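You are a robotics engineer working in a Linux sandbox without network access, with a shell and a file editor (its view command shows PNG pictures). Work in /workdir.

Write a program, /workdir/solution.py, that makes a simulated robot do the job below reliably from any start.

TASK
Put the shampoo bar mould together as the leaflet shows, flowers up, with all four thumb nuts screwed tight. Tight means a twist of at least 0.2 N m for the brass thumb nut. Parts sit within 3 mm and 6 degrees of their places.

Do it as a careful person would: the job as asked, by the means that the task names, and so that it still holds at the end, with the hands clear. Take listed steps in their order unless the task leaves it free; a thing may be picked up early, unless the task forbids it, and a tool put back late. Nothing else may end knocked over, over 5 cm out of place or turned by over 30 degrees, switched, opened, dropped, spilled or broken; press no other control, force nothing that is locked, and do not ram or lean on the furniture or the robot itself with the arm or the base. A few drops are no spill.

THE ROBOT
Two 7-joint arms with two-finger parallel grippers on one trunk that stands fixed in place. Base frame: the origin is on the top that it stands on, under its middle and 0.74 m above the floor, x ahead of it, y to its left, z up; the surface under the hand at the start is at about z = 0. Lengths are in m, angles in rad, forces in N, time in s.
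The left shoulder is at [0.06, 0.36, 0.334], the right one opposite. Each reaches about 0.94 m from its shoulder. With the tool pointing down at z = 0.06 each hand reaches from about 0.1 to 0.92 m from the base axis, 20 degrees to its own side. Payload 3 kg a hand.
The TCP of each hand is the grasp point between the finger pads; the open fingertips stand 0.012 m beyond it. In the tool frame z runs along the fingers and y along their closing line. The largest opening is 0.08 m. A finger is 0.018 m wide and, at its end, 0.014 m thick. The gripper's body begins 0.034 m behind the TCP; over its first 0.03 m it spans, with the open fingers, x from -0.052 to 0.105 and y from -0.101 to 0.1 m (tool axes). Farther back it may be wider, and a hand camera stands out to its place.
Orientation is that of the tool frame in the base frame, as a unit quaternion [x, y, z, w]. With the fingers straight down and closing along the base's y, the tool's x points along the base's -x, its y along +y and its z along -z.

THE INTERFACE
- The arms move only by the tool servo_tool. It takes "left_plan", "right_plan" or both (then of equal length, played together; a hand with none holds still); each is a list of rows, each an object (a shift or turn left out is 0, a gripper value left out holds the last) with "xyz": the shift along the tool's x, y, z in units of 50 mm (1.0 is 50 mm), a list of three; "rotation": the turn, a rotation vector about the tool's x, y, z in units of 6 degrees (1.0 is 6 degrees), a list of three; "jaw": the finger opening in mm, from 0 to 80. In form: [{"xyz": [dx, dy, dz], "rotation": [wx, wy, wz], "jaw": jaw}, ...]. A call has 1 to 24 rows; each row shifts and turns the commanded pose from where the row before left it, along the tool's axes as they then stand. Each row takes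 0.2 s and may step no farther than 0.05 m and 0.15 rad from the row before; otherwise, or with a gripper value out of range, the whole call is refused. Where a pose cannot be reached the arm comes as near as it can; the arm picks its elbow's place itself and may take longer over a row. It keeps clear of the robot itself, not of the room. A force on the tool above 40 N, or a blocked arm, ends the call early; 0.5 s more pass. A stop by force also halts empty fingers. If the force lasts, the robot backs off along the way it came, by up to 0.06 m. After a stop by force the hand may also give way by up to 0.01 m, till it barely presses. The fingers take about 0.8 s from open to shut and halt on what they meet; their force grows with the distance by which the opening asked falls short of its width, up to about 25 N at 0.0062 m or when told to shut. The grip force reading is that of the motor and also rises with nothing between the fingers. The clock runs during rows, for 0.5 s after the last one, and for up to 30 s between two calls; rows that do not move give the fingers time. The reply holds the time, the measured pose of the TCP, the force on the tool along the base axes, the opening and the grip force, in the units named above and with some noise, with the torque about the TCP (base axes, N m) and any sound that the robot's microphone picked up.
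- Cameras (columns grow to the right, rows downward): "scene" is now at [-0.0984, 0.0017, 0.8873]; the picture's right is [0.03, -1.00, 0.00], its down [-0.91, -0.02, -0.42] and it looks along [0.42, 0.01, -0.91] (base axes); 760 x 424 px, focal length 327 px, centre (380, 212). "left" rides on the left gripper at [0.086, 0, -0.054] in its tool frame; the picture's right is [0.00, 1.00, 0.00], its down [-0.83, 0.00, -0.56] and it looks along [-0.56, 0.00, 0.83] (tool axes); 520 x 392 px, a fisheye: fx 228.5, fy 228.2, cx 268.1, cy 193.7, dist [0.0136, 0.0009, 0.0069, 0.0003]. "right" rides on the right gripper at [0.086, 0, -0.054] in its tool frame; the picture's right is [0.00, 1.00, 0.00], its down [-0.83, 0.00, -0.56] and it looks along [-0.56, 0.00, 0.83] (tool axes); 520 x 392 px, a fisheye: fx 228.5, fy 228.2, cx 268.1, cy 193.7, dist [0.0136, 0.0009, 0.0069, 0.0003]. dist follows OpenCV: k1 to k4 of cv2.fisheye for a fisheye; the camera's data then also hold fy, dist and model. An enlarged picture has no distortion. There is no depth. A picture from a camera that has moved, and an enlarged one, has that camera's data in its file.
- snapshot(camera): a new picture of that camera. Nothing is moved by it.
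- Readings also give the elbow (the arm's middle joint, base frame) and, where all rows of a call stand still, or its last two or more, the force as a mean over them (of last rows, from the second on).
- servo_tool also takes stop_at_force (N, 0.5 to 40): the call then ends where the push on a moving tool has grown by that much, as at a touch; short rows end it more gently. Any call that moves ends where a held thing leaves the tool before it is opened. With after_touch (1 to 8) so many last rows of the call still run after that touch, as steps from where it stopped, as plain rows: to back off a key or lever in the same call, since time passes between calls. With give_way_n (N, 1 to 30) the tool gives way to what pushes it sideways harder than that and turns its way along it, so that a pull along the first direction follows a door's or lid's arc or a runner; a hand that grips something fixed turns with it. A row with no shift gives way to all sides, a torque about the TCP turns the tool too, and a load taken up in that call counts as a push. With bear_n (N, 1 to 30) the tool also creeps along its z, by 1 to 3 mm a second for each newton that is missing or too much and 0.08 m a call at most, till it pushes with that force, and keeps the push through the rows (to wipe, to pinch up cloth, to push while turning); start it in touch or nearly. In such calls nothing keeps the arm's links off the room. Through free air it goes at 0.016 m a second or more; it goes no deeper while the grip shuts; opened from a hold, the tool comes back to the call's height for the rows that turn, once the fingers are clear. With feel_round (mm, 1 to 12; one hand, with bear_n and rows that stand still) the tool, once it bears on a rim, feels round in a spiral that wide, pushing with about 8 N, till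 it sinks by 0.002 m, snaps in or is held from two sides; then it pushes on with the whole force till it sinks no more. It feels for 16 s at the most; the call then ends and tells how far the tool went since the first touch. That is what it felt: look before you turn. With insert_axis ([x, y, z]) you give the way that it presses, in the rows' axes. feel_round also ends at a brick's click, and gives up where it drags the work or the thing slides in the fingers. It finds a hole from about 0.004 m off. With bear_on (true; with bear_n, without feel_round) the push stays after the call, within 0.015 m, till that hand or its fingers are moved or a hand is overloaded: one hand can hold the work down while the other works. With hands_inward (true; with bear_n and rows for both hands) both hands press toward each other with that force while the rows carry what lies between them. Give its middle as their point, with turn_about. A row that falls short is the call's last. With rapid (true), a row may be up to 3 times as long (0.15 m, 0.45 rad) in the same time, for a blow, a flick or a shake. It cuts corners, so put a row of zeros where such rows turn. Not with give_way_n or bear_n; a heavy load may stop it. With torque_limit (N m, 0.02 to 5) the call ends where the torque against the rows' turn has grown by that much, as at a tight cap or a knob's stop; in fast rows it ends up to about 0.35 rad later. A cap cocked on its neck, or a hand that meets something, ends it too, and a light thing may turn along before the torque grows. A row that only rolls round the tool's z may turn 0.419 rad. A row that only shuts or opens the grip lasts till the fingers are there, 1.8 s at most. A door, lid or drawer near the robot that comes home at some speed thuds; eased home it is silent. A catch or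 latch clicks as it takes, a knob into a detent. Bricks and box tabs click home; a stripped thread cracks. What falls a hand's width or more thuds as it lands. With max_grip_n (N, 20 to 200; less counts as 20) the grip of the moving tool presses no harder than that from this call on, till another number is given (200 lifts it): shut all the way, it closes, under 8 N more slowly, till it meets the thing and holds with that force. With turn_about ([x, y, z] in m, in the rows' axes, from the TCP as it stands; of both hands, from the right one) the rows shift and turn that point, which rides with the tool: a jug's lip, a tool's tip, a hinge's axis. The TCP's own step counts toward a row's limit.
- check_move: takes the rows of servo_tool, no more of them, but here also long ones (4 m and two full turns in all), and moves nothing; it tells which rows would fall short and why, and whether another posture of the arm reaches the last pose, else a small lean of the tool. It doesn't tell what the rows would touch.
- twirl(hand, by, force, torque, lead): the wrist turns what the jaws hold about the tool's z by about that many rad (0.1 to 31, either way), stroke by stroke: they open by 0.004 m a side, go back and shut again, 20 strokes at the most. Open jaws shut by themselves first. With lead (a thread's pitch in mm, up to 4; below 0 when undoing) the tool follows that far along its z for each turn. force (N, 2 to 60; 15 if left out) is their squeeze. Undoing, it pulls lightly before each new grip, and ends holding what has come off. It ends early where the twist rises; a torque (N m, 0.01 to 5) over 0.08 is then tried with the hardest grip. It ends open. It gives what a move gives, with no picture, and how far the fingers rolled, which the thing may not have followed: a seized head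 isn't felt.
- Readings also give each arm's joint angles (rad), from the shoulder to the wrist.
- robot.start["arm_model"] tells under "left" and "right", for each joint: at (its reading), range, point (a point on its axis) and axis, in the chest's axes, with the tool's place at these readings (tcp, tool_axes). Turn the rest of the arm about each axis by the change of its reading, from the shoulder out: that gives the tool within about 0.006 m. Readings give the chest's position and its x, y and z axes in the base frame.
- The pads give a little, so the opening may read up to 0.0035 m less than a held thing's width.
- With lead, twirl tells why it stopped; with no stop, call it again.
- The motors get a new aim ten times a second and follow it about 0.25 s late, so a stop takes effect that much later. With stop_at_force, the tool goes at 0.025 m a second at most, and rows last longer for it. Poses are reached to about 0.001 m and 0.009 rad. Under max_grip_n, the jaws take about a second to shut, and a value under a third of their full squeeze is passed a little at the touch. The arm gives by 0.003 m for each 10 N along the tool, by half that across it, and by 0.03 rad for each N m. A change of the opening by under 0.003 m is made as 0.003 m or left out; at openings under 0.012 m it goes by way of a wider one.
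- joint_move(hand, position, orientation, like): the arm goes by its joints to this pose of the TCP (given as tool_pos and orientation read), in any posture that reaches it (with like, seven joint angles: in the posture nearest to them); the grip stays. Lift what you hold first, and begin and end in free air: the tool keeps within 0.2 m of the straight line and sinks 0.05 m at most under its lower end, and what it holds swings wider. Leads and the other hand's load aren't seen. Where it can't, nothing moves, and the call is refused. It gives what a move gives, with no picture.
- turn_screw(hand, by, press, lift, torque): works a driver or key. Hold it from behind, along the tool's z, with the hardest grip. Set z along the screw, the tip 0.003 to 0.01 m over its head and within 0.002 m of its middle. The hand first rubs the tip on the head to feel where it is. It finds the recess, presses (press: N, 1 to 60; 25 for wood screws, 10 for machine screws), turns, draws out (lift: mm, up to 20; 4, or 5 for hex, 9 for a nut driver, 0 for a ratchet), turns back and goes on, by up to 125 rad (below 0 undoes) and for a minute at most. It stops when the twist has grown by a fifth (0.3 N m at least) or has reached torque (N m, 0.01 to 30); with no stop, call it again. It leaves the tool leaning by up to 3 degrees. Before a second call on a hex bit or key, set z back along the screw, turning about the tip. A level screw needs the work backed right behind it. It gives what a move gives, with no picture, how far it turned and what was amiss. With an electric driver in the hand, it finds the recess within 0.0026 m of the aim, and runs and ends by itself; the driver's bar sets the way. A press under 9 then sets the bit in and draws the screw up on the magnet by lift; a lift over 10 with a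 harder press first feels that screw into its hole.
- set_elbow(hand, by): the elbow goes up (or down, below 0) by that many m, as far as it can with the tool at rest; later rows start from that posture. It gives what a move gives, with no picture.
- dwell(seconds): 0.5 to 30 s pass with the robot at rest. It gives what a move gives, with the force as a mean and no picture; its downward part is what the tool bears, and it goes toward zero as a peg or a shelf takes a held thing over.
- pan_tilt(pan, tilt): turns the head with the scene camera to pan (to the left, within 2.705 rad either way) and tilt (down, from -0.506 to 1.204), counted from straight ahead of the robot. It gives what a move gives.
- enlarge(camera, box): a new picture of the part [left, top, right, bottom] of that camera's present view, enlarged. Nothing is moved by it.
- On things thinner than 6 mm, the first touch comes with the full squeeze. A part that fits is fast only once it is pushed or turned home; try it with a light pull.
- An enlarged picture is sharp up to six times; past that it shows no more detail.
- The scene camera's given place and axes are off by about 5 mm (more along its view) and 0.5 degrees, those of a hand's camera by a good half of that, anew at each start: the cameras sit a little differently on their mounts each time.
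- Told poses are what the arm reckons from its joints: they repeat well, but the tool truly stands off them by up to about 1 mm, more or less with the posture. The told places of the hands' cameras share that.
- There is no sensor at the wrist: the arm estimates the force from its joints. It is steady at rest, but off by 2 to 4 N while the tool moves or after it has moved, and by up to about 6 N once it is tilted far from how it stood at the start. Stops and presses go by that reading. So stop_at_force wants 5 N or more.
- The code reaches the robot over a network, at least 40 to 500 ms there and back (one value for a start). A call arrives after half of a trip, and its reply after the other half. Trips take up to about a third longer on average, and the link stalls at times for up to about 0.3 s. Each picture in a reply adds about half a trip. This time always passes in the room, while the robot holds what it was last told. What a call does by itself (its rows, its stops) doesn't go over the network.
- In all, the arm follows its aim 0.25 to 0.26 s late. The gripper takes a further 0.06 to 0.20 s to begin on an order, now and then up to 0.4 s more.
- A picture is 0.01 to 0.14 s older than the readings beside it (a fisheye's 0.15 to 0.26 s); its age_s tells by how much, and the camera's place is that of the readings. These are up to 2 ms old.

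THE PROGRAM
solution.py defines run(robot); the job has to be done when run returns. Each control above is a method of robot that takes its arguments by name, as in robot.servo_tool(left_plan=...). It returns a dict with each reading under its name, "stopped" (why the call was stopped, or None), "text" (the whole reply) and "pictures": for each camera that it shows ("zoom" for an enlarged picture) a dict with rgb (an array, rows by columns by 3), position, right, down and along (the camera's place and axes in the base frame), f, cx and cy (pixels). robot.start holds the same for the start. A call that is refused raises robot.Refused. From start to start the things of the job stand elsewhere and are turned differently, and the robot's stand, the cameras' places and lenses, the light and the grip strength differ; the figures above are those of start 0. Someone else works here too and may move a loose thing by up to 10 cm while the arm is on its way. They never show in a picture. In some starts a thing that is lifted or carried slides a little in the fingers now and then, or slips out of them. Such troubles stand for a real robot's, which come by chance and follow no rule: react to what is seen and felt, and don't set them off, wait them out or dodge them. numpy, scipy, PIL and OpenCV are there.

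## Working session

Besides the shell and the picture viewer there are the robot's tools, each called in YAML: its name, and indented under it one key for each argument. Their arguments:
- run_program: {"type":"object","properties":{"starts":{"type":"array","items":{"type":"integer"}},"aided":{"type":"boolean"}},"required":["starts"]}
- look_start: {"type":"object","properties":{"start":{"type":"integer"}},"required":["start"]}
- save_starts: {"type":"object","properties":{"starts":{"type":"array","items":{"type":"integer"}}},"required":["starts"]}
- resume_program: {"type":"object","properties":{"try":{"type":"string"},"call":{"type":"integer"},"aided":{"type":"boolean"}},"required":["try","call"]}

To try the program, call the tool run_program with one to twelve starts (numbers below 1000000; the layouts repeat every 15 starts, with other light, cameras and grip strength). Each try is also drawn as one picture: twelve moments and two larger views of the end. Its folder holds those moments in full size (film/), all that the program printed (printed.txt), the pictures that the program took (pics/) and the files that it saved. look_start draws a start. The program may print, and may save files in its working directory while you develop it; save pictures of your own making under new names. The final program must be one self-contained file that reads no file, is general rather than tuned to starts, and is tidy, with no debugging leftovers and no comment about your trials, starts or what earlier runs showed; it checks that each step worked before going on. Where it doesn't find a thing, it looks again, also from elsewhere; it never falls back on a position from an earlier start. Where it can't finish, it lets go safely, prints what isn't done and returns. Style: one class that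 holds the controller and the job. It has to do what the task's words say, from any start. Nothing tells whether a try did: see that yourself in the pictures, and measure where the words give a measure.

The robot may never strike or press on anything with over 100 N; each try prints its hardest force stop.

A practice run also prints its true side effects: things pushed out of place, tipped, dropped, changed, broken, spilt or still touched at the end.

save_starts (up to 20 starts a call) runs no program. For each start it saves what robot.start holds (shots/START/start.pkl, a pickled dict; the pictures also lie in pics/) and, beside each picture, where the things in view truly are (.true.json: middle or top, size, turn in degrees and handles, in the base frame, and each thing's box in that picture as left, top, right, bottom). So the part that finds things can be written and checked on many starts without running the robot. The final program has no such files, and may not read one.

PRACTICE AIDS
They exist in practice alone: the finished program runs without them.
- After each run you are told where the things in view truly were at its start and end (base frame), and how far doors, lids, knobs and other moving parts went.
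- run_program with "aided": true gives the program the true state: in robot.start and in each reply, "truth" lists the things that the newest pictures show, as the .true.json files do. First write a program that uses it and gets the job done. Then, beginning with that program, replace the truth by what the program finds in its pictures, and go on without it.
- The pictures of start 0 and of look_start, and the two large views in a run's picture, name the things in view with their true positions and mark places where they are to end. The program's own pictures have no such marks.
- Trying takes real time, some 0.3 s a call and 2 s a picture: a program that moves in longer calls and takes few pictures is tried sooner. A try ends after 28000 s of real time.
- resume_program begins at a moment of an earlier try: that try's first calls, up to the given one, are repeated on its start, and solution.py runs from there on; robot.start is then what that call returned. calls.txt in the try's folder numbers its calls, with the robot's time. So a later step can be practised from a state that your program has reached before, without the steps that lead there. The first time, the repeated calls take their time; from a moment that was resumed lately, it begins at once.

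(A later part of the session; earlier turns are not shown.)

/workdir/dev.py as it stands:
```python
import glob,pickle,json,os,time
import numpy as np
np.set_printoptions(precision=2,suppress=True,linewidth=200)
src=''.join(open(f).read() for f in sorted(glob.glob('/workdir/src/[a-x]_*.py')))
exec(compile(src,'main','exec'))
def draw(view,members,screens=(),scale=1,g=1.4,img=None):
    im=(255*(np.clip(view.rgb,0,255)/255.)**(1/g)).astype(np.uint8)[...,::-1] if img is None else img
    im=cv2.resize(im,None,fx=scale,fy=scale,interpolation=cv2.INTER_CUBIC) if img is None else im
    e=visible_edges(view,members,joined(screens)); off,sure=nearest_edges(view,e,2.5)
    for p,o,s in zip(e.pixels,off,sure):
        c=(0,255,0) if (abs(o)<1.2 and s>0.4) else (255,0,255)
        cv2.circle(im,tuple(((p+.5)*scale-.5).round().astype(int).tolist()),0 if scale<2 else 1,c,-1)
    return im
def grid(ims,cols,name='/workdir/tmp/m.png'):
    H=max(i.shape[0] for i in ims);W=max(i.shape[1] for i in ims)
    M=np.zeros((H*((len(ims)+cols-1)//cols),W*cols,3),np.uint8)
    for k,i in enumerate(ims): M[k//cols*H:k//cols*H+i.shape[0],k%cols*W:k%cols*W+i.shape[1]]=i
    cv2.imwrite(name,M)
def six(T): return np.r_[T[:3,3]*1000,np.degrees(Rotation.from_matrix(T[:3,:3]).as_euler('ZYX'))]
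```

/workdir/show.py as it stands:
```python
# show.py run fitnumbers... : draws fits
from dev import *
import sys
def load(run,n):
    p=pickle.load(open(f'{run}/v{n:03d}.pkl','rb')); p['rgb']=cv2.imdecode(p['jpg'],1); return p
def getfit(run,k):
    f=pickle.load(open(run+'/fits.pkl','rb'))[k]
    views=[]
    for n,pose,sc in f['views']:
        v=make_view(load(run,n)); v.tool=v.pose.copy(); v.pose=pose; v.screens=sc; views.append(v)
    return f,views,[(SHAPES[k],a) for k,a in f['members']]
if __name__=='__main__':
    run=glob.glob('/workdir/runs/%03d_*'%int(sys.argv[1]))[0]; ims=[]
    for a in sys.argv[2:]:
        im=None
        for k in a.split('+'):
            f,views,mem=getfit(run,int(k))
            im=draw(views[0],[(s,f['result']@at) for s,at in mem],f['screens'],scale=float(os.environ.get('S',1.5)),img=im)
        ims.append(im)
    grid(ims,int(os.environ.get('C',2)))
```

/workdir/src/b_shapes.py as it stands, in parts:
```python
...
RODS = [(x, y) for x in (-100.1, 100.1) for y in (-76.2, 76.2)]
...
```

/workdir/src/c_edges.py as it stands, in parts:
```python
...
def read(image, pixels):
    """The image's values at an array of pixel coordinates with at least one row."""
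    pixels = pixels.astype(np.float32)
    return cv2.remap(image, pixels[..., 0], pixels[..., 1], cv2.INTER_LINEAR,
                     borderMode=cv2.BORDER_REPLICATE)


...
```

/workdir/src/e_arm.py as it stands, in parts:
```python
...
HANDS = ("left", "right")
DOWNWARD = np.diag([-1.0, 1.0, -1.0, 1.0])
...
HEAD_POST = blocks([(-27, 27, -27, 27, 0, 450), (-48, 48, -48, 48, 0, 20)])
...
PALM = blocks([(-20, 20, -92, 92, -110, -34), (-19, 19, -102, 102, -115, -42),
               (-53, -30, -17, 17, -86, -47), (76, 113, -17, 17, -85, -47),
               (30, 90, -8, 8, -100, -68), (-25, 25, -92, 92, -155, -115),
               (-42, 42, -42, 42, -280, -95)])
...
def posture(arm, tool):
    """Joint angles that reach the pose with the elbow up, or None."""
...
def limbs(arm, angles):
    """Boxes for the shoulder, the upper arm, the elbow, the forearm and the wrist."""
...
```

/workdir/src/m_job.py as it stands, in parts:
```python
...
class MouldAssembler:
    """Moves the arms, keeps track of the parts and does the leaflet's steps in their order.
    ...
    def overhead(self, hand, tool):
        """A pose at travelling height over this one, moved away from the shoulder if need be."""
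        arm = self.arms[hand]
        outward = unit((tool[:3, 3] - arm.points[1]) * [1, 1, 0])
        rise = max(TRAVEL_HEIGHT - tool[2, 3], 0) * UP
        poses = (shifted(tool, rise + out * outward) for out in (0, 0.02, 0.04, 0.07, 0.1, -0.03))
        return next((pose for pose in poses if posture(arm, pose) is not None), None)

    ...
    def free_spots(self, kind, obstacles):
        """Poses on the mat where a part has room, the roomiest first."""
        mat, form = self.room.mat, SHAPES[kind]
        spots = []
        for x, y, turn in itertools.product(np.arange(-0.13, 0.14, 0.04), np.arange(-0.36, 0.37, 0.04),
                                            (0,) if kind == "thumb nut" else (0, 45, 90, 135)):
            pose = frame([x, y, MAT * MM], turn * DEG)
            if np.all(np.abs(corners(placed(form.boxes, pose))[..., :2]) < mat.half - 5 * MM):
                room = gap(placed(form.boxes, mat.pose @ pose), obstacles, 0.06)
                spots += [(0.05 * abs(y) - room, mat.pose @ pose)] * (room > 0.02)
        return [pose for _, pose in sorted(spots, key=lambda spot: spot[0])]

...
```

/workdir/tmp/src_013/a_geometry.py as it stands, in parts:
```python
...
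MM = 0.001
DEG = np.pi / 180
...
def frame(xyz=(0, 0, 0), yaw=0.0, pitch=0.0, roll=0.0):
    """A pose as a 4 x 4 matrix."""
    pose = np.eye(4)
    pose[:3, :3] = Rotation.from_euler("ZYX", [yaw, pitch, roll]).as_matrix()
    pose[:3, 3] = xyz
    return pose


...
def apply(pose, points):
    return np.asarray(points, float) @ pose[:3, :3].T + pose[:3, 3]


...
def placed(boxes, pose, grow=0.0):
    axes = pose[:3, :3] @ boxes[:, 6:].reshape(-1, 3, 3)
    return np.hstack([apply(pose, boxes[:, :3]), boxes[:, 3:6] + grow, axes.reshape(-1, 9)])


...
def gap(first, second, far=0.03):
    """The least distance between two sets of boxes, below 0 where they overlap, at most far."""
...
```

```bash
                count = min(sweep.steps, steps - done)
                rows = ([jaw_row(0), {"xyz": [0, 0, 0.025]}] + roll_rows(count, ROLL_STEP)
                        + [jaw_row(NUT_OPENING), {"xyz": [0, 0, -0.025]}] + roll_rows(count, -ROLL_STEP))
                if not self.servo(hand, rows):
                    self.servo(hand, [jaw_row(NUT_OPENING)])
                    self.arms[hand].aim = self.tool(hand)
                    raise RuntimeError("the hand was held up at a thumb nut")
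        raise RuntimeError("a thumb nut doesn't run down its rod")

    def tighten(self, seat):
        pass

    # ------------------------------------------------------------ the job

    def set_up(self):
        """Find the room and the base, bring the three cameras to agree and find the parts."""
        self.call("pan_tilt", pan=0.0, tilt=1.15)
        self.head_error, self.base, self.loose = np.eye(4), None, []
        sight = self.head_sight()
        self.room = find_room(sight)
        self.find_base(sight)
        seen = fit(sight.views, self.mould(), self.base, spread(3, 6, 0.5, 0.5)).pose
        for hand in HANDS:
            self.calibrate(hand)
        self.head_error, self.room = seen @ inverse(self.base), None
        self.survey()
        self.holders = joined(holder_boxes(part) for part in self.loose if "divider" in part.kind)

    def fill(self, seat):
        """Fit a part to the seat, moving it first if it can't be fitted from where it lies."""
        for _ in range(6):
            plan, fits = self.choose(seat)
            if not self.held and not self.take(plan):
                continue
            if fits:
                self.insert(plan, seat)
                return
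            self.stage(plan)
        raise RuntimeError(f"there is no room to grip the {seat.kind}")

    def recover(self):
        """Withdraw the hand and find out how things stand."""
        if self.held and not self.holding():
            self.servo(self.held.hand, [jaw_row(self.opening(self.held.hand) + 6 * MM)])
            self.held = None
        if self.room and self.holders.size:
            self.survey()

    def persist(self, step):
        """Try a step until it works. Gives what went wrong last if it never does."""
        trouble = None
        for _ in range(ATTEMPTS):
            try:
                if trouble:
                    self.recover()
                step()
                return None
            except RuntimeError as error:
                trouble = error
        return trouble

    def clear_away(self):
        """Set down what is still held and take both hands away."""
        if self.held:
            around = {hand: self.obstacles(hand) for hand in HANDS}
            plan = self.plan_staging(self.held, None, around)
            if plan:
                self.stage(plan)
        for hand in sorted(HANDS, key=lambda hand: hand != self.working):
            self.park(hand)

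    def steps(self):
        nuts = [seat for seat in SEATS if seat.kind == "thumb nut"]
        steps = [("find the parts", self.set_up)]
        for seat in SEATS:
            steps.append((f"fit a {seat.kind}", functools.partial(self.fill, seat)))
            if seat.kind == "thumb nut":
                steps.append(("run that nut down", functools.partial(self.run_down, seat)))
        return steps + [("tighten a thumb nut", functools.partial(self.tighten, seat)) for seat in nuts]

    def work(self):
        steps = self.steps()
        for index, (_, step) in enumerate(steps):
            trouble = self.persist(step)
            if trouble:
                print(f"Stopped, as {trouble}. Not done:", "; ".join(name for name, _ in steps[index:]))
                break
        trouble = self.persist(self.clear_away)
        if trouble:
            print(f"The hands aren't clear, as {trouble}.")


def run(robot):
    MouldAssembler(robot).work()
E
python - <<'E'
p='/workdir/src/m_job.py'
s=open(p).read()
s=s.replace('''            if above is None or aim[2, 3] < 0.125 and apart(above * [1, 1, 1, 0], aim * [1, 1, 1, 0], 0) > 0:
                pass
''','')
open(p,'w').write(s)
p='/workdir/src/e_arm.py'
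s=open(p).read()
s=s.replace('''def pose_of(axes, position):''','''def jaw_row(opening):
    return {"jaw": float(min(opening, WIDE_OPEN) / MM)}


def roll_rows(count, angle):
    return [{"rotation": [0, 0, angle / (6 * DEG)]} for _ in range(count)]


def pose_of(axes, position):''')
open(p,'w').write(s)
p='/workdir/src/b_shapes.py'
s=open(p).read()
s=s.replace('''def on_mat(pose):''','''def boxes_of(part):
    return placed(SHAPES[part.kind].boxes, part.pose)


def holder_boxes(divider):
    """The low holders that a divider stands in at first."""
    half = SHAPES[divider.kind].size[0] / 2 / MM - 22
    return placed(blocks([(-half, half, -10, 10, 0, 10)]), divider.pose)


def on_mat(pose):''')
open(p,'w').write(s)
p='/workdir/src/d_search.py'
s=open(p).read()
s=s.replace('''def fit_resting(views, members, pose, mat, across, screens):
    """The best fit of a thing that lies about near this pose."""
    fits = []
    for start in resting_poses(members[0][0], pose, mat):''','''def fit_resting(views, form, pose, mat, across, screens):
    """The best fit of a thing that lies about near this pose."""
    members, fits = [(form, np.eye(4))], []
    for start in resting_poses(form, pose, mat):''')
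s=s.replace('''"short divider": "pale"}
''','''"short divider": "pale"}
KINDS = list(PAINT)[1:]
''')
open(p,'w').write(s)
p='/workdir/src/c_edges.py'
s=open(p).read()
s=s.replace("def fit_mount(views, members, pose, screens):","def fit_mount(views, members, pose):").replace("spread(5, 3, 0.3, 1.5), screens)","spread(5, 3, 0.3, 1.5))").replace("for form, at in members], joined(screens))\n            for view","for form, at in members], joined([]))\n            for view")
open(p,'w').write(s)
E
cat > plantest.py <<'E'
# offline: survey from recorded tiles (runs/014), then plan the whole job
import sys
from show import *
C=pickle.load(open('tmp/colours.pkl','rb'))
NAMES = {"mould base": "base", "brass thumb nut": "thumb nut"}
def six(T): return np.r_[T[:3,3]*1000,np.degrees(Rotation.from_matrix(T[:3,:3]).as_euler('ZYX'))]
st=pickle.load(open('shots/0/start.pkl','rb'))
for n in sys.argv[1:]:
    job=MouldAssembler(Record(start=st)); T=time.time()
    run='runs/014_start'+n
    if not os.path.exists(run): run='runs/014_start106'
    views=[make_view(load(run,k)) for k in range(2,6)]
    for v in views: v.pose=inverse(C[run]['G'])@v.pose
    s=make_sight(views); job.room=find_room(s)
    if run.endswith(n):
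        job.find_base(s); job.find_parts(s); truth=C[run]['truth']
        print(n,'missing',[k for k in KINDS if job.missing(k)],'err',max(min(np.linalg.norm(apply(p.pose,SHAPES[p.kind].middle)-t['centre'])*1000 for t in truth if NAMES.get(t['name'],t['name'])==p.kind) for p in job.loose).round(1),'%.1fs'%(time.time()-T))
    else:
        truth=json.load(open(f'shots/{n}/pics/000_scene.true.json'))['things']
        sh=frame((np.array(next(t['centre'] for t in truth if t['name']=='long divider'))-[0.493,0.11,0])*[1,1,0])
        r=job.room; r.mat.pose=sh@r.mat.pose; r.bench=placed(r.bench,sh); r.fixtures=placed(r.fixtures,sh)
    for t in truth:
        kind=NAMES.get(t['name'],t['name']); pose=frame([*t['centre'][:2],t['foot_top_z'][0]],t['yaw']*DEG)
        if kind=='base': job.base=on_mat(pose)
        elif kind in KINDS:
            if t['tilt']>2: pose=resting_poses(SHAPES[kind],pose,job.room.mat)[-1]
            job.admit(Record(kind=kind,pose=pose))
    job.holders=joined(holder_boxes(p) for p in job.loose if 'divider' in p.kind)
    out=[]; T=time.time(); worst=0
    for seat in SEATS:
        for k in range(3):
            t=time.time()
            try: plan,fits=job.choose(seat)
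            except RuntimeError: out.append('NONE '+seat.kind+str([six(p.pose)[:2] for p in job.loose if p.kind==seat.kind])); job.fitted+=1; break
            finally: worst=max(worst,time.time()-t)
            if fits: job.loose=[p for p in job.loose if p is not plan.part]; job.fitted+=1; tag=''
            else: tag='STAGE%s->%s'%(six(plan.part.pose)[:2].round(),six(plan.goal)[:2].round()); plan.part.pose=plan.goal
            job.working=plan.hand; g=plan.grip
            out.append('%s%s%s%s%s:%.1f'%(tag,plan.hand[0],'o%.0f'%(g.offset/MM) if g.offset else '','p%.0f'%(g.pitch/DEG) if g.pitch else '','r%.0f'%(g.roll/DEG) if g.roll else '',plan.cost))
            if fits: break
        if seat.kind=='thumb nut':
            try: w=job.plan_turning(seat); out.append('T%s%d'%(w.hand[0],w.steps)); job.working=w.hand
            except RuntimeError: out.append('NOTURN')
    print(n,' '.join(out),'%.1fs worst %.1f'%(time.time()-T,worst),flush=True)
E
(python plantest.py 106 107 108 109 111 112 0 5 > tmp/p1.txt 2>&1 &  python plantest.py 113 114 115 116 117 119 13 > tmp/p2.txt 2>&1; wait); cat tmp/p1.txt tmp/p2.txt
```

```text
106 missing ['thumb nut'] err 1.0 7.4s
Traceback (most recent call last):
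  File "/workdir/plantest.py", line 33, in <module>
    try: plan,fits=job.choose(seat)
                   ~~~~~~~~~~^^^^^^
  File "main", line 1294, in choose
  File "main", line 1294, in <genexpr>
  File "main", line 1280, in plan_staging
  File "main", line 1272, in free_spots
TypeError: can't multiply sequence by non-int of type 'numpy.bool'
113 missing ['thumb nut'] err 6.1 7.3s
113 ro14:5.0 l:11.4 l:2.0 l:1.7 l:1.7 l:0.4 lr-9:8.0 lo-27:2.6 lo-27:3.2 l:2.2 l:2.2 l:3.4 Tl10 l:3.7 Tl10 l:4.5 Tl10 NONE thumb nut[array([ 201.99, -377.  ])] Tl10 11.8s worst 2.2
114 missing [] err 1.3 5.9s
Traceback (most recent call last):
  File "/workdir/plantest.py", line 33, in <module>
    try: plan,fits=job.choose(seat)
                   ~~~~~~~~~~^^^^^^
  File "main", line 1294, in choose
  File "main", line 1294, in <genexpr>
  File "main", line 1280, in plan_staging
  File "main", line 1272, in free_spots
TypeError: can't multiply sequence by non-int of type 'numpy.bool'
```

```bash
cd /workdir && python - <<'E'
p='/workdir/src/m_job.py'
s=open(p).read()
s=s.replace('''                spots += [(0.05 * abs(y) - room, mat.pose @ pose)] * (room > 0.02)
''','''                if room > 0.02:
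                    spots.append((0.05 * abs(y) - room, mat.pose @ pose))
''')
open(p,'w').write(s)
E
(python plantest.py 106 107 108 109 111 112 0 5 > tmp/p1.txt 2>&1 &  python plantest.py 114 115 116 117 119 13 > tmp/p2.txt 2>&1; wait); cat tmp/p1.txt tmp/p2.txt
```

```text
106 missing ['thumb nut'] err 1.0 7.3s
106 r:4.2 l:12.3 lo14:2.9 lo14p-12:5.1 lo14:2.7 ro14:2.5 rr9:4.5 ro27:3.7 ro-27:2.9 l:3.7 lo-14p12:5.8 l:0.1 Tl10 l:2.4 Tl10 l:4.6 Tl10 NONE thumb nut[array([ 164.12, -176.43])] NOTURN 29.8s worst 14.3
107 missing ['clamp bar'] err 1.5 8.0s
107 ro14:5.6 l:12.0 r:4.3 lp12:4.9 r:3.0 r:1.7 rr6:6.3 ro27:3.7 ro27:2.6 lp12:6.5 lo27:3.8 r:7.9 Tr2 l:4.1 Tl10 l:6.0 Tl10 STAGE[ 195. -315.]->[268. 310.]lp35r-9:12.9 r:3.9 Tr10 16.6s worst 3.1
108 missing [] err 0.9 6.0s
108 r:4.2 r:12.8 ro-42:6.6 l:3.0 lo14:1.1 l:3.5 lo-42r-9:7.0 ro27:5.2 ro-27:2.9 ro14p24:9.0 l:5.0 NONE thumb nut[array([ 213.3, -191.8]), array([ 214.42, -125.58]), array([ 251.32, -285.51]), array([135.68, -47.58])] NOTURN r:5.8 Tr8 l:1.5 Tl10 l:2.9 Tl10 109.5s worst 80.9
109 missing ['clamp bar'] err 2.8 5.3s
109 lo14:7.1 lo-42:10.7 l:3.0 lo14:2.8 l:1.9 l:0.3 lo-14r-6:7.6 lo-27:2.6 lo27:2.6 l:2.5 lo-27:4.0 l:0.0 Tl10 STAGE[ 199. -170.]->[358. 271.]lp25:5.0 l:0.6 Tl10 STAGE[71. 43.]->[358. 271.]lp15:9.1 r:4.1 Tr5 NONE thumb nut[array([  58.36, -233.08])] Tr10 13.0s worst 2.3
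111 missing ['clamp bar'] err 8.2 5.1s
111 r:4.2 l:12.6 l:2.7 lo14p12:6.1 r:2.1 r:0.1 rr9:6.3 ro27:3.7 ro27:3.1 l:3.8 STAGE[435. 518.]->[314. 313.]lo14p12r-9:9.8 ro27:5.1 l:1.5 Tl10 l:0.1 Tl10 STAGE[ 249. -315.]->[394. 272.]l:4.4 r:14.4 NOTURN STAGE[ 157. -179.]->[394. 272.]lp-15:6.8 l:1.3 Tl10 18.2s worst 2.8
112 missing [] err 2.7 4.4s
112 l:4.2 l:10.9 l:2.1 l:0.3 l:2.1 ro14:2.2 ro14r9:5.2 ro27:3.7 ro-27:2.9 l:4.0 l:2.2 l:1.0 Tl10 r:7.8 Tr4 l:7.1 Tl10 STAGE[ 312. -301.]->[438. 270.]lr-9:5.3 l:0.3 Tl10 12.5s worst 2.9
0 r:5.1 l:12.0 lo14:2.9 r:2.7 r:0.7 r:0.0 rr6:8.4 ro27:3.7 ro-27:2.8 l:3.8 lo42:4.8 r:1.5 Tr10 l:3.7 Tl10 STAGE[ 240. -320.]->[357. 271.]l:4.4 r:5.1 Tr4 NONE thumb nut[array([ 125., -241.])] Tr10 14.9s worst 2.8
5 r:4.7 l:11.9 l:2.1 lo14:1.0 l:1.9 lo-27:1.9 lr-9:5.0 lo-27:2.6 lo-27:2.6 l:2.4 l:2.2 STAGE[ 246. -110.]->[437. 221.]lp-15:4.9 r:1.8 Tr10 l:3.6 Tl10 l:2.3 Tl10 STAGE[ 119. -213.]->[437. 221.]lp-25:8.7 l:0.2 Tl10 13.6s worst 2.1
114 missing [] err 1.3 7.7s
114 l:5.4 l:10.7 lo14:3.1 lo14:1.0 STAGE[401. 299.]->[ 238. -170.]lo110p-12:8.1 l:0.2 l:0.5 lo14r-6:6.8 lo-27:2.6 lo27:2.6 lo-27:3.8 l:2.8 l:0.8 Tl10 r:7.1 Tr4 STAGE[  64. -120.]->[358. -50.]lp35:10.1 l:1.8 Tl10 STAGE[ 113. -210.]->[358. -50.]lp-25:9.0 l:1.8 Tl10 17.7s worst 2.9
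115 missing [] err 3.0 6.2s
115 ro14:5.2 l:11.8 l:1.9 l:1.2 l:1.8 lo-27:1.5 lr-6:6.1 lo-27:2.6 lo-27:3.1 l:2.2 l:2.2 l:2.5 Tl10 STAGE[ 135. -187.]->[238. 210.]rp25:7.3 r:2.1 Tr10 STAGE[ 268. -156.]->[238. 210.]lp35:8.6 r:5.4 Tr10 STAGE[ 258. -396.]->[238. 210.]rp35:7.0 r:2.1 Tr10 14.8s worst 2.2
116 missing [] err 1.0 5.9s
116 l:4.2 l:10.9 r:3.2 l:2.7 l:1.8 lo14:1.0 lr-9:5.7 lo-27:2.8 lo-27:2.6 lo-14p12:5.9 lo14:4.5 l:0.3 Tl10 r:7.4 Tr4 l:1.6 Tl10 l:2.9 Tl10 13.9s worst 2.3
117 missing [] err 1.7 5.9s
117 ro14:5.5 l:12.1 l:2.1 lo14:0.9 l:2.1 l:0.3 lr-6:6.2 lo-27:2.6 lo27:2.6 l:2.5 l:2.3 r:2.3 Tr6 l:1.5 Tl10 l:2.3 Tl10 STAGE[ 201. -255.]->[438. 310.]lp-35:15.7 l:0.1 Tl10 11.9s worst 2.1
119 missing [] err 1.7 6.4s
119 r:4.2 l:12.2 l:2.2 l:0.6 STAGE[357. 307.]->[358. 351.]ro-110:19.0 r:0.1 ro-27:4.6 ro27r6:7.6 ro27:3.7 ro-27:3.0 l:3.7 STAGE[417. 515.]->[358. -89.]lo-14:1.4 l:2.5 l:0.1 Tl10 l:1.3 Tl10 STAGE[ 201. -152.]->[318. -49.]lp-15:3.3 r:5.3 Tr5 STAGE[ 144. -199.]->[318. -49.]lp-25:7.6 l:1.6 Tl10 16.5s worst 2.9
13 ro14:4.9 l:12.1 ro-27:5.0 l:2.9 l:1.9 l:0.3 lr-6:7.6 lo-27:2.7 lo-27:2.6 lp24:7.5 l:3.0 r:2.6 Tr10 STAGE[ 244. -106.]->[397. 271.]l:1.9 r:4.1 Tr5 l:2.2 Tl10 STAGE[  96. -159.]->[397. 271.]lp-15:7.6 l:0.4 Tl10 21.8s worst 3.3
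```

```bash
cd /workdir && cat > t19.py <<'E'
from show import *
import sys
C=pickle.load(open('tmp/colours.pkl','rb'))
st=pickle.load(open('shots/0/start.pkl','rb'))
job=MouldAssembler(Record(start=st))
print({h:(job.arms[h].low,job.arms[h].high,job.arms[h].points[1]) for h in HANDS})
rods=[]
for n in range(15):
    f=[g for g in (f'shots/{n}/pics/000_scene.true.json',) if os.path.exists(g)]
    if not f: print('no',n); continue
    T=json.load(open(f[0]))['things']
    t=next(t for t in T if t['name']=='mould base'); B=frame([*t['centre'][:2],0.0082],t['yaw']*DEG)
    R=[apply(B,[x*MM,y*MM,0])[:2] for x,y in RODS]
    print(n,t['centre'],t['yaw'],'near rods',[(r*1000).round() for r in R if r[0]<0.21],'nuts',[(np.array(t['centre'][:2])*1000).round().astype(int).tolist() for t in T if 'nut' in t['name']])
    rods+=[r for r in R if r[0]<0.19]
for r in rods:
    print((r*1000).round())
    for hand,arm in job.arms.items():
        c=np.r_[r,0.102]; offset=c-arm.points[1]
        middle = np.arctan2(offset[1], offset[0]) + arm.side * (arm.low[6] + arm.high[6]) / 2
        o=[]
        for yaw in middle - ROLL_STEP * np.arange(-6, 7):
            T=frame(c,yaw)@DOWNWARD; q=posture(arm,T)
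            if q is None: o.append('  x  '); continue
            o.append('%2.0f/%2.0f'%(gap(placed(PALM,T),HEAD_POST,0.099)*1000,gap(limbs(arm,q),HEAD_POST,0.099)*1000))
        print('   ',hand[0],' '.join(o), 'overhead', job.overhead(hand,frame(c,middle)@DOWNWARD) is not None and (job.overhead(hand,frame(c,middle)@DOWNWARD)[:2,3]*1000-r*1000).round())
E
python t19.py
```

```text
{'left': (array([-2.76, -1.63, -1.06,  0.12, -1.26, -0.48, -3.5 ]), array([2.76, 1.63, 1.06, 3.02, 1.26, 3.02, 1.93]), array([0.06, 0.36, 0.33])), 'right': (array([-2.76, -1.63, -1.06,  0.12, -1.26, -0.48, -3.5 ]), array([2.76, 1.63, 1.06, 3.02, 1.26, 3.02, 1.93]), array([ 0.06, -0.36,  0.33]))}
0 [0.307, 0.104, 0.053] 167.0 near rods [array([192.,  52.])] nuts [[269, -45], [121, -136], [240, -320], [125, -241]]
1 [0.284, 0.112, 0.053] 97.0 near rods [array([196., 202.])] nuts [[97, -19], [231, -155], [273, -324], [164, -176]]
2 [0.283, 0.11, 0.053] -90.0 near rods [array([207., 210.]), array([207.,  10.])] nuts [[117, -11], [111, -101], [195, -315], [248, -319]]
3 [0.271, 0.143, 0.053] -48.0 near rods [array([147., 166.])] nuts [[135, -47], [214, -125], [251, -285], [213, -191]]
4 [0.325, 0.096, 0.053] 163.0 near rods [array([207.,  52.])] nuts [[71, 43], [262, -105], [58, -233], [199, -170]]
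5 [0.291, 0.049, 0.053] -99.0 near rods [array([200., -38.])] nuts [[246, -110], [172, -134], [279, -339], [119, -213]]
6 [0.29, 0.124, 0.053] 167.0 near rods [array([210., 221.]), array([175.,  72.])] nuts [[209, -64], [246, -120], [154, -183], [247, -323]]
7 [0.274, 0.1, 0.053] 18.0 near rods [array([202.,  -3.]), array([155., 142.])] nuts [[246, -60], [130, -102], [311, -299], [239, -324]]
8 [0.333, 0.01, 0.053] -90.0 near rods [] nuts [[88, -100], [219, -240], [199, -377], [249, -291]]
9 [0.316, 0.115, 0.053] 1.0 near rods [] nuts [[119, 36], [63, -120], [113, -209], [305, -323]]
10 [0.333, 0.01, 0.053] -90.0 near rods [] nuts [[268, -156], [135, -187], [258, -399], [270, -309]]
11 [0.3, 0.125, 0.053] -8.0 near rods [array([190.,  63.])] nuts [[299, -27], [192, -100], [280, -164], [200, -165]]
12 [0.333, 0.11, 0.053] -90.0 near rods [] nuts [[163, 19], [245, -97], [199, -254], [273, -320]]
13 [0.314, 0.12, 0.053] -26.0 near rods [array([191.,  95.])] nuts [[120, 7], [244, -106], [242, -226], [96, -159]]
14 [0.321, 0.132, 0.053] -163.0 near rods [array([203., 176.])] nuts [[125, 1], [198, -152], [144, -198], [294, -238]]
[147. 166.]
    l   x     x     x     x     x     x     x     x     x     x     x     x     x   overhead [ 41. -91.]
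    r 99/37 99/37 99/37 99/37 85/37 79/37 77/37 96/37 80/37 70/37 67/37 94/37 72/37 overhead [0. 0.]
[175.  72.]
    l 42/99 39/99 72/99 66/99 52/99 47/99 75/99 97/99 99/99 94/99 83/99 56/99 53/99 overhead [0. 0.]
    r 45/68 90/68 95/68 99/68 93/68 73/68 51/68 50/68 63/68 61/68 41/68 36/68 82/68 overhead [0. 0.]
[155. 142.]
    l   x     x     x     x     x     x     x     x     x     x     x     x     x   overhead [ 28. -64.]
    r 84/45 99/45 99/45 99/45 90/45 63/45 68/45 73/45 86/45 56/45 55/45 87/45 75/45 overhead [0. 0.]
```

```bash
cd /workdir && ls -la . src tmp runs | head -120 && wc -l src/*.py && cat build.sh
```

```text
.:
total 200
drwxr-xr-x  8 agent agent  4096 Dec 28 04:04 .
drwxr-xr-x 22 root  root   4096 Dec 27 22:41 ..
-rwxr-xr-x  1 agent agent   403 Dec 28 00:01 build.sh
-rw-r--r--  1 agent agent  1185 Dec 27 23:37 dev.py
-rw-r--r--  1 agent agent  1358 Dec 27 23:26 kin.py
-rw-r--r--  1 agent agent  2602 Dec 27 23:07 lib0.py
-rw-r--r--  1 agent agent   529 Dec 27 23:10 mont.py
drwxr-xr-x  2 agent agent  4096 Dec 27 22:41 pics
-rw-r--r--  1 agent agent  2869 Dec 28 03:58 plantest.py
-rw-r--r--  1 agent agent  1702 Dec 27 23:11 rect.py
drwxr-xr-x 34 agent agent  4096 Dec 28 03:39 runs
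drwxr-xr-x 21 agent agent  4096 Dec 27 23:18 shots
-rw-r--r--  1 agent agent   856 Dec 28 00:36 show.py
-rw-r--r--  1 agent agent 60377 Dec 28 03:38 solution.py
drwxr-xr-x  2 agent agent  4096 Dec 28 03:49 src
drwxr-xr-x  3 agent agent  4096 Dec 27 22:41 start0
-rw-r--r--  1 agent agent   444 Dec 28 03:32 t1.py
-rw-r--r--  1 agent agent  3011 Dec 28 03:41 t10.py
-rw-r--r--  1 agent agent   354 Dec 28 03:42 t11.py
-rw-r--r--  1 agent agent  1761 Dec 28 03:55 t12.py
-rw-r--r--  1 agent agent   246 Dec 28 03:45 t13.py
-rw-r--r--  1 agent agent   634 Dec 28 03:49 t14.py
-rw-r--r--  1 agent agent   535 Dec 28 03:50 t15.py
-rw-r--r--  1 agent agent  1101 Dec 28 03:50 t16.py
-rw-r--r--  1 agent agent  1185 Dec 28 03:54 t17.py
-rw-r--r--  1 agent agent  1411 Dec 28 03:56 t18.py
-rw-r--r--  1 agent agent  1516 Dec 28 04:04 t19.py
-rw-r--r--  1 agent agent  1001 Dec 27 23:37 t2.py
-rw-r--r--  1 agent agent  3210 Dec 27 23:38 t3.py
-rw-r--r--  1 agent agent   197 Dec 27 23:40 t4.py
-rw-r--r--  1 agent agent   575 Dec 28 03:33 t5.py
-rw-r--r--  1 agent agent   403 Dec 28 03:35 t6.py
-rw-r--r--  1 agent agent   283 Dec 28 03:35 t7.py
-rw-r--r--  1 agent agent  1145 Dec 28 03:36 t8.py
-rw-r--r--  1 agent agent   430 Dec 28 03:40 t9.py
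drwxr-xr-x  3 agent agent  4096 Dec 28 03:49 tmp

runs:
total 136
drwxr-xr-x 34 agent agent 4096 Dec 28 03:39 .
drwxr-xr-x  8 agent agent 4096 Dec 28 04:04 ..
drwxr-xr-x  3 agent agent 4096 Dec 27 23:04 002_start1
drwxr-xr-x  4 agent agent 4096 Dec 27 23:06 003_start0
drwxr-xr-x  4 agent agent 4096 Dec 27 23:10 004_start12
drwxr-xr-x  4 agent agent 4096 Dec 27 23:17 005_start12
drwxr-xr-x  4 agent agent 4096 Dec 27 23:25 007_start12
drwxr-xr-x  4 agent agent 4096 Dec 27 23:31 008_start12
drwxr-xr-x  4 agent agent 4096 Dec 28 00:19 009_start12
drwxr-xr-x  4 agent agent 4096 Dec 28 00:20 010_start12
drwxr-xr-x  4 agent agent 4096 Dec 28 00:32 011_start1
drwxr-xr-x  4 agent agent 4096 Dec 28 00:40 012_start1
drwxr-xr-x  4 agent agent 4096 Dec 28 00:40 012_start16
drwxr-xr-x  4 agent agent 4096 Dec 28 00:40 012_start31
drwxr-xr-x  4 agent agent 4096 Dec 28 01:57 013_start0
drwxr-xr-x  4 agent agent 4096 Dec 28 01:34 013_start1
drwxr-xr-x  4 agent agent 4096 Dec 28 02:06 013_start13
drwxr-xr-x  4 agent agent 4096 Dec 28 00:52 013_start16
drwxr-xr-x  4 agent agent 4096 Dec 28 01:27 013_start2
drwxr-xr-x  4 agent agent 4096 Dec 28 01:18 013_start3
drwxr-xr-x  4 agent agent 4096 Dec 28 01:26 013_start5
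drwxr-xr-x  4 agent agent 4096 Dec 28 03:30 013_start9
drwxr-xr-x  4 agent agent 4096 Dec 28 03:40 014_start106
drwxr-xr-x  4 agent agent 4096 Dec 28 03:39 014_start107
drwxr-xr-x  4 agent agent 4096 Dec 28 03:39 014_start108
drwxr-xr-x  4 agent agent 4096 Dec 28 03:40 014_start109
drwxr-xr-x  4 agent agent 4096 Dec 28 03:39 014_start111
drwxr-xr-x  4 agent agent 4096 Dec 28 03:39 014_start112
drwxr-xr-x  4 agent agent 4096 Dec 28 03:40 014_start113
drwxr-xr-x  4 agent agent 4096 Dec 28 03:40 014_start114
drwxr-xr-x  4 agent agent 4096 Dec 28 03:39 014_start115
drwxr-xr-x  4 agent agent 4096 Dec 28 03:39 014_start116
drwxr-xr-x  4 agent agent 4096 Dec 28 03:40 014_start117
drwxr-xr-x  4 agent agent 4096 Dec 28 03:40 014_start119

src:
total 104
drwxr-xr-x 2 agent agent  4096 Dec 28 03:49 .
drwxr-xr-x 8 agent agent  4096 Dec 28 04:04 ..
-rw-r--r-- 1 agent agent  4551 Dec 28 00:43 a_geometry.py
-rw-r--r-- 1 agent agent  7752 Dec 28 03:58 b_shapes.py
-rw-r--r-- 1 agent agent 11277 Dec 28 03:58 c_edges.py
-rw-r--r-- 1 agent agent  9290 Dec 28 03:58 d_search.py
-rw-r--r-- 1 agent agent  6311 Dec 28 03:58 e_arm.py
-rw-r--r-- 1 agent agent 36760 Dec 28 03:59 m_job.py
-rw-r--r-- 1 agent agent  4374 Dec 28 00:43 y_log.py
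-rw-r--r-- 1 agent agent  1787 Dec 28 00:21 z_aided.py

tmp:
total 1768
drwxr-xr-x 3 agent agent   4096 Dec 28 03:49 .
drwxr-xr-x 8 agent agent   4096 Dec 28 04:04 ..
-rw-r--r-- 1 agent agent   2914 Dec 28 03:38 collect.py
-rw-r--r-- 1 agent agent 592562 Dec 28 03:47 colours.pkl
-rw-r--r-- 1 agent agent      0 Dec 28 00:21 log.txt
-rw-r--r-- 1 agent agent 242395 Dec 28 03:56 m.png
-rw-r--r-- 1 agent agent 938155 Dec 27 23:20 m2.png
-rw-r--r-- 1 agent agent   2051 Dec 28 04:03 p1.txt
-rw-r--r-- 1 agent agent   1567 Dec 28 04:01 p2.txt
drwxr-xr-x 2 agent agent   4096 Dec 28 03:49 src_013
-rw-r--r-- 1 agent agent   1344 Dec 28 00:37 x1.py
  131 src/a_geometry.py
  164 src/b_shapes.py
  212 src/c_edges.py
  191 src/d_search.py
  132 src/e_arm.py
  735 src/m_job.py
   74 src/y_log.py
   28 src/z_aided.py
 1667 total
#!/bin/bash
# build.sh [aided|log|final]
cd /workdir
case $1 in
 aided) cat src/[a-x]_*.py src/y_log.py src/z_aided.py > solution.py;;
 log) (cat src/[a-x]_*.py src/y_log.py; echo; echo "Job = Logged") > solution.py;;
 final) cat src/[a-x]_*.py > solution.py;;
 *) cat src/[a-x]_*.py src/y_log.py $1 > solution.py;;
esac
python -c "import ast;ast.parse(open('solution.py').read())" && wc -l solution.py
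```

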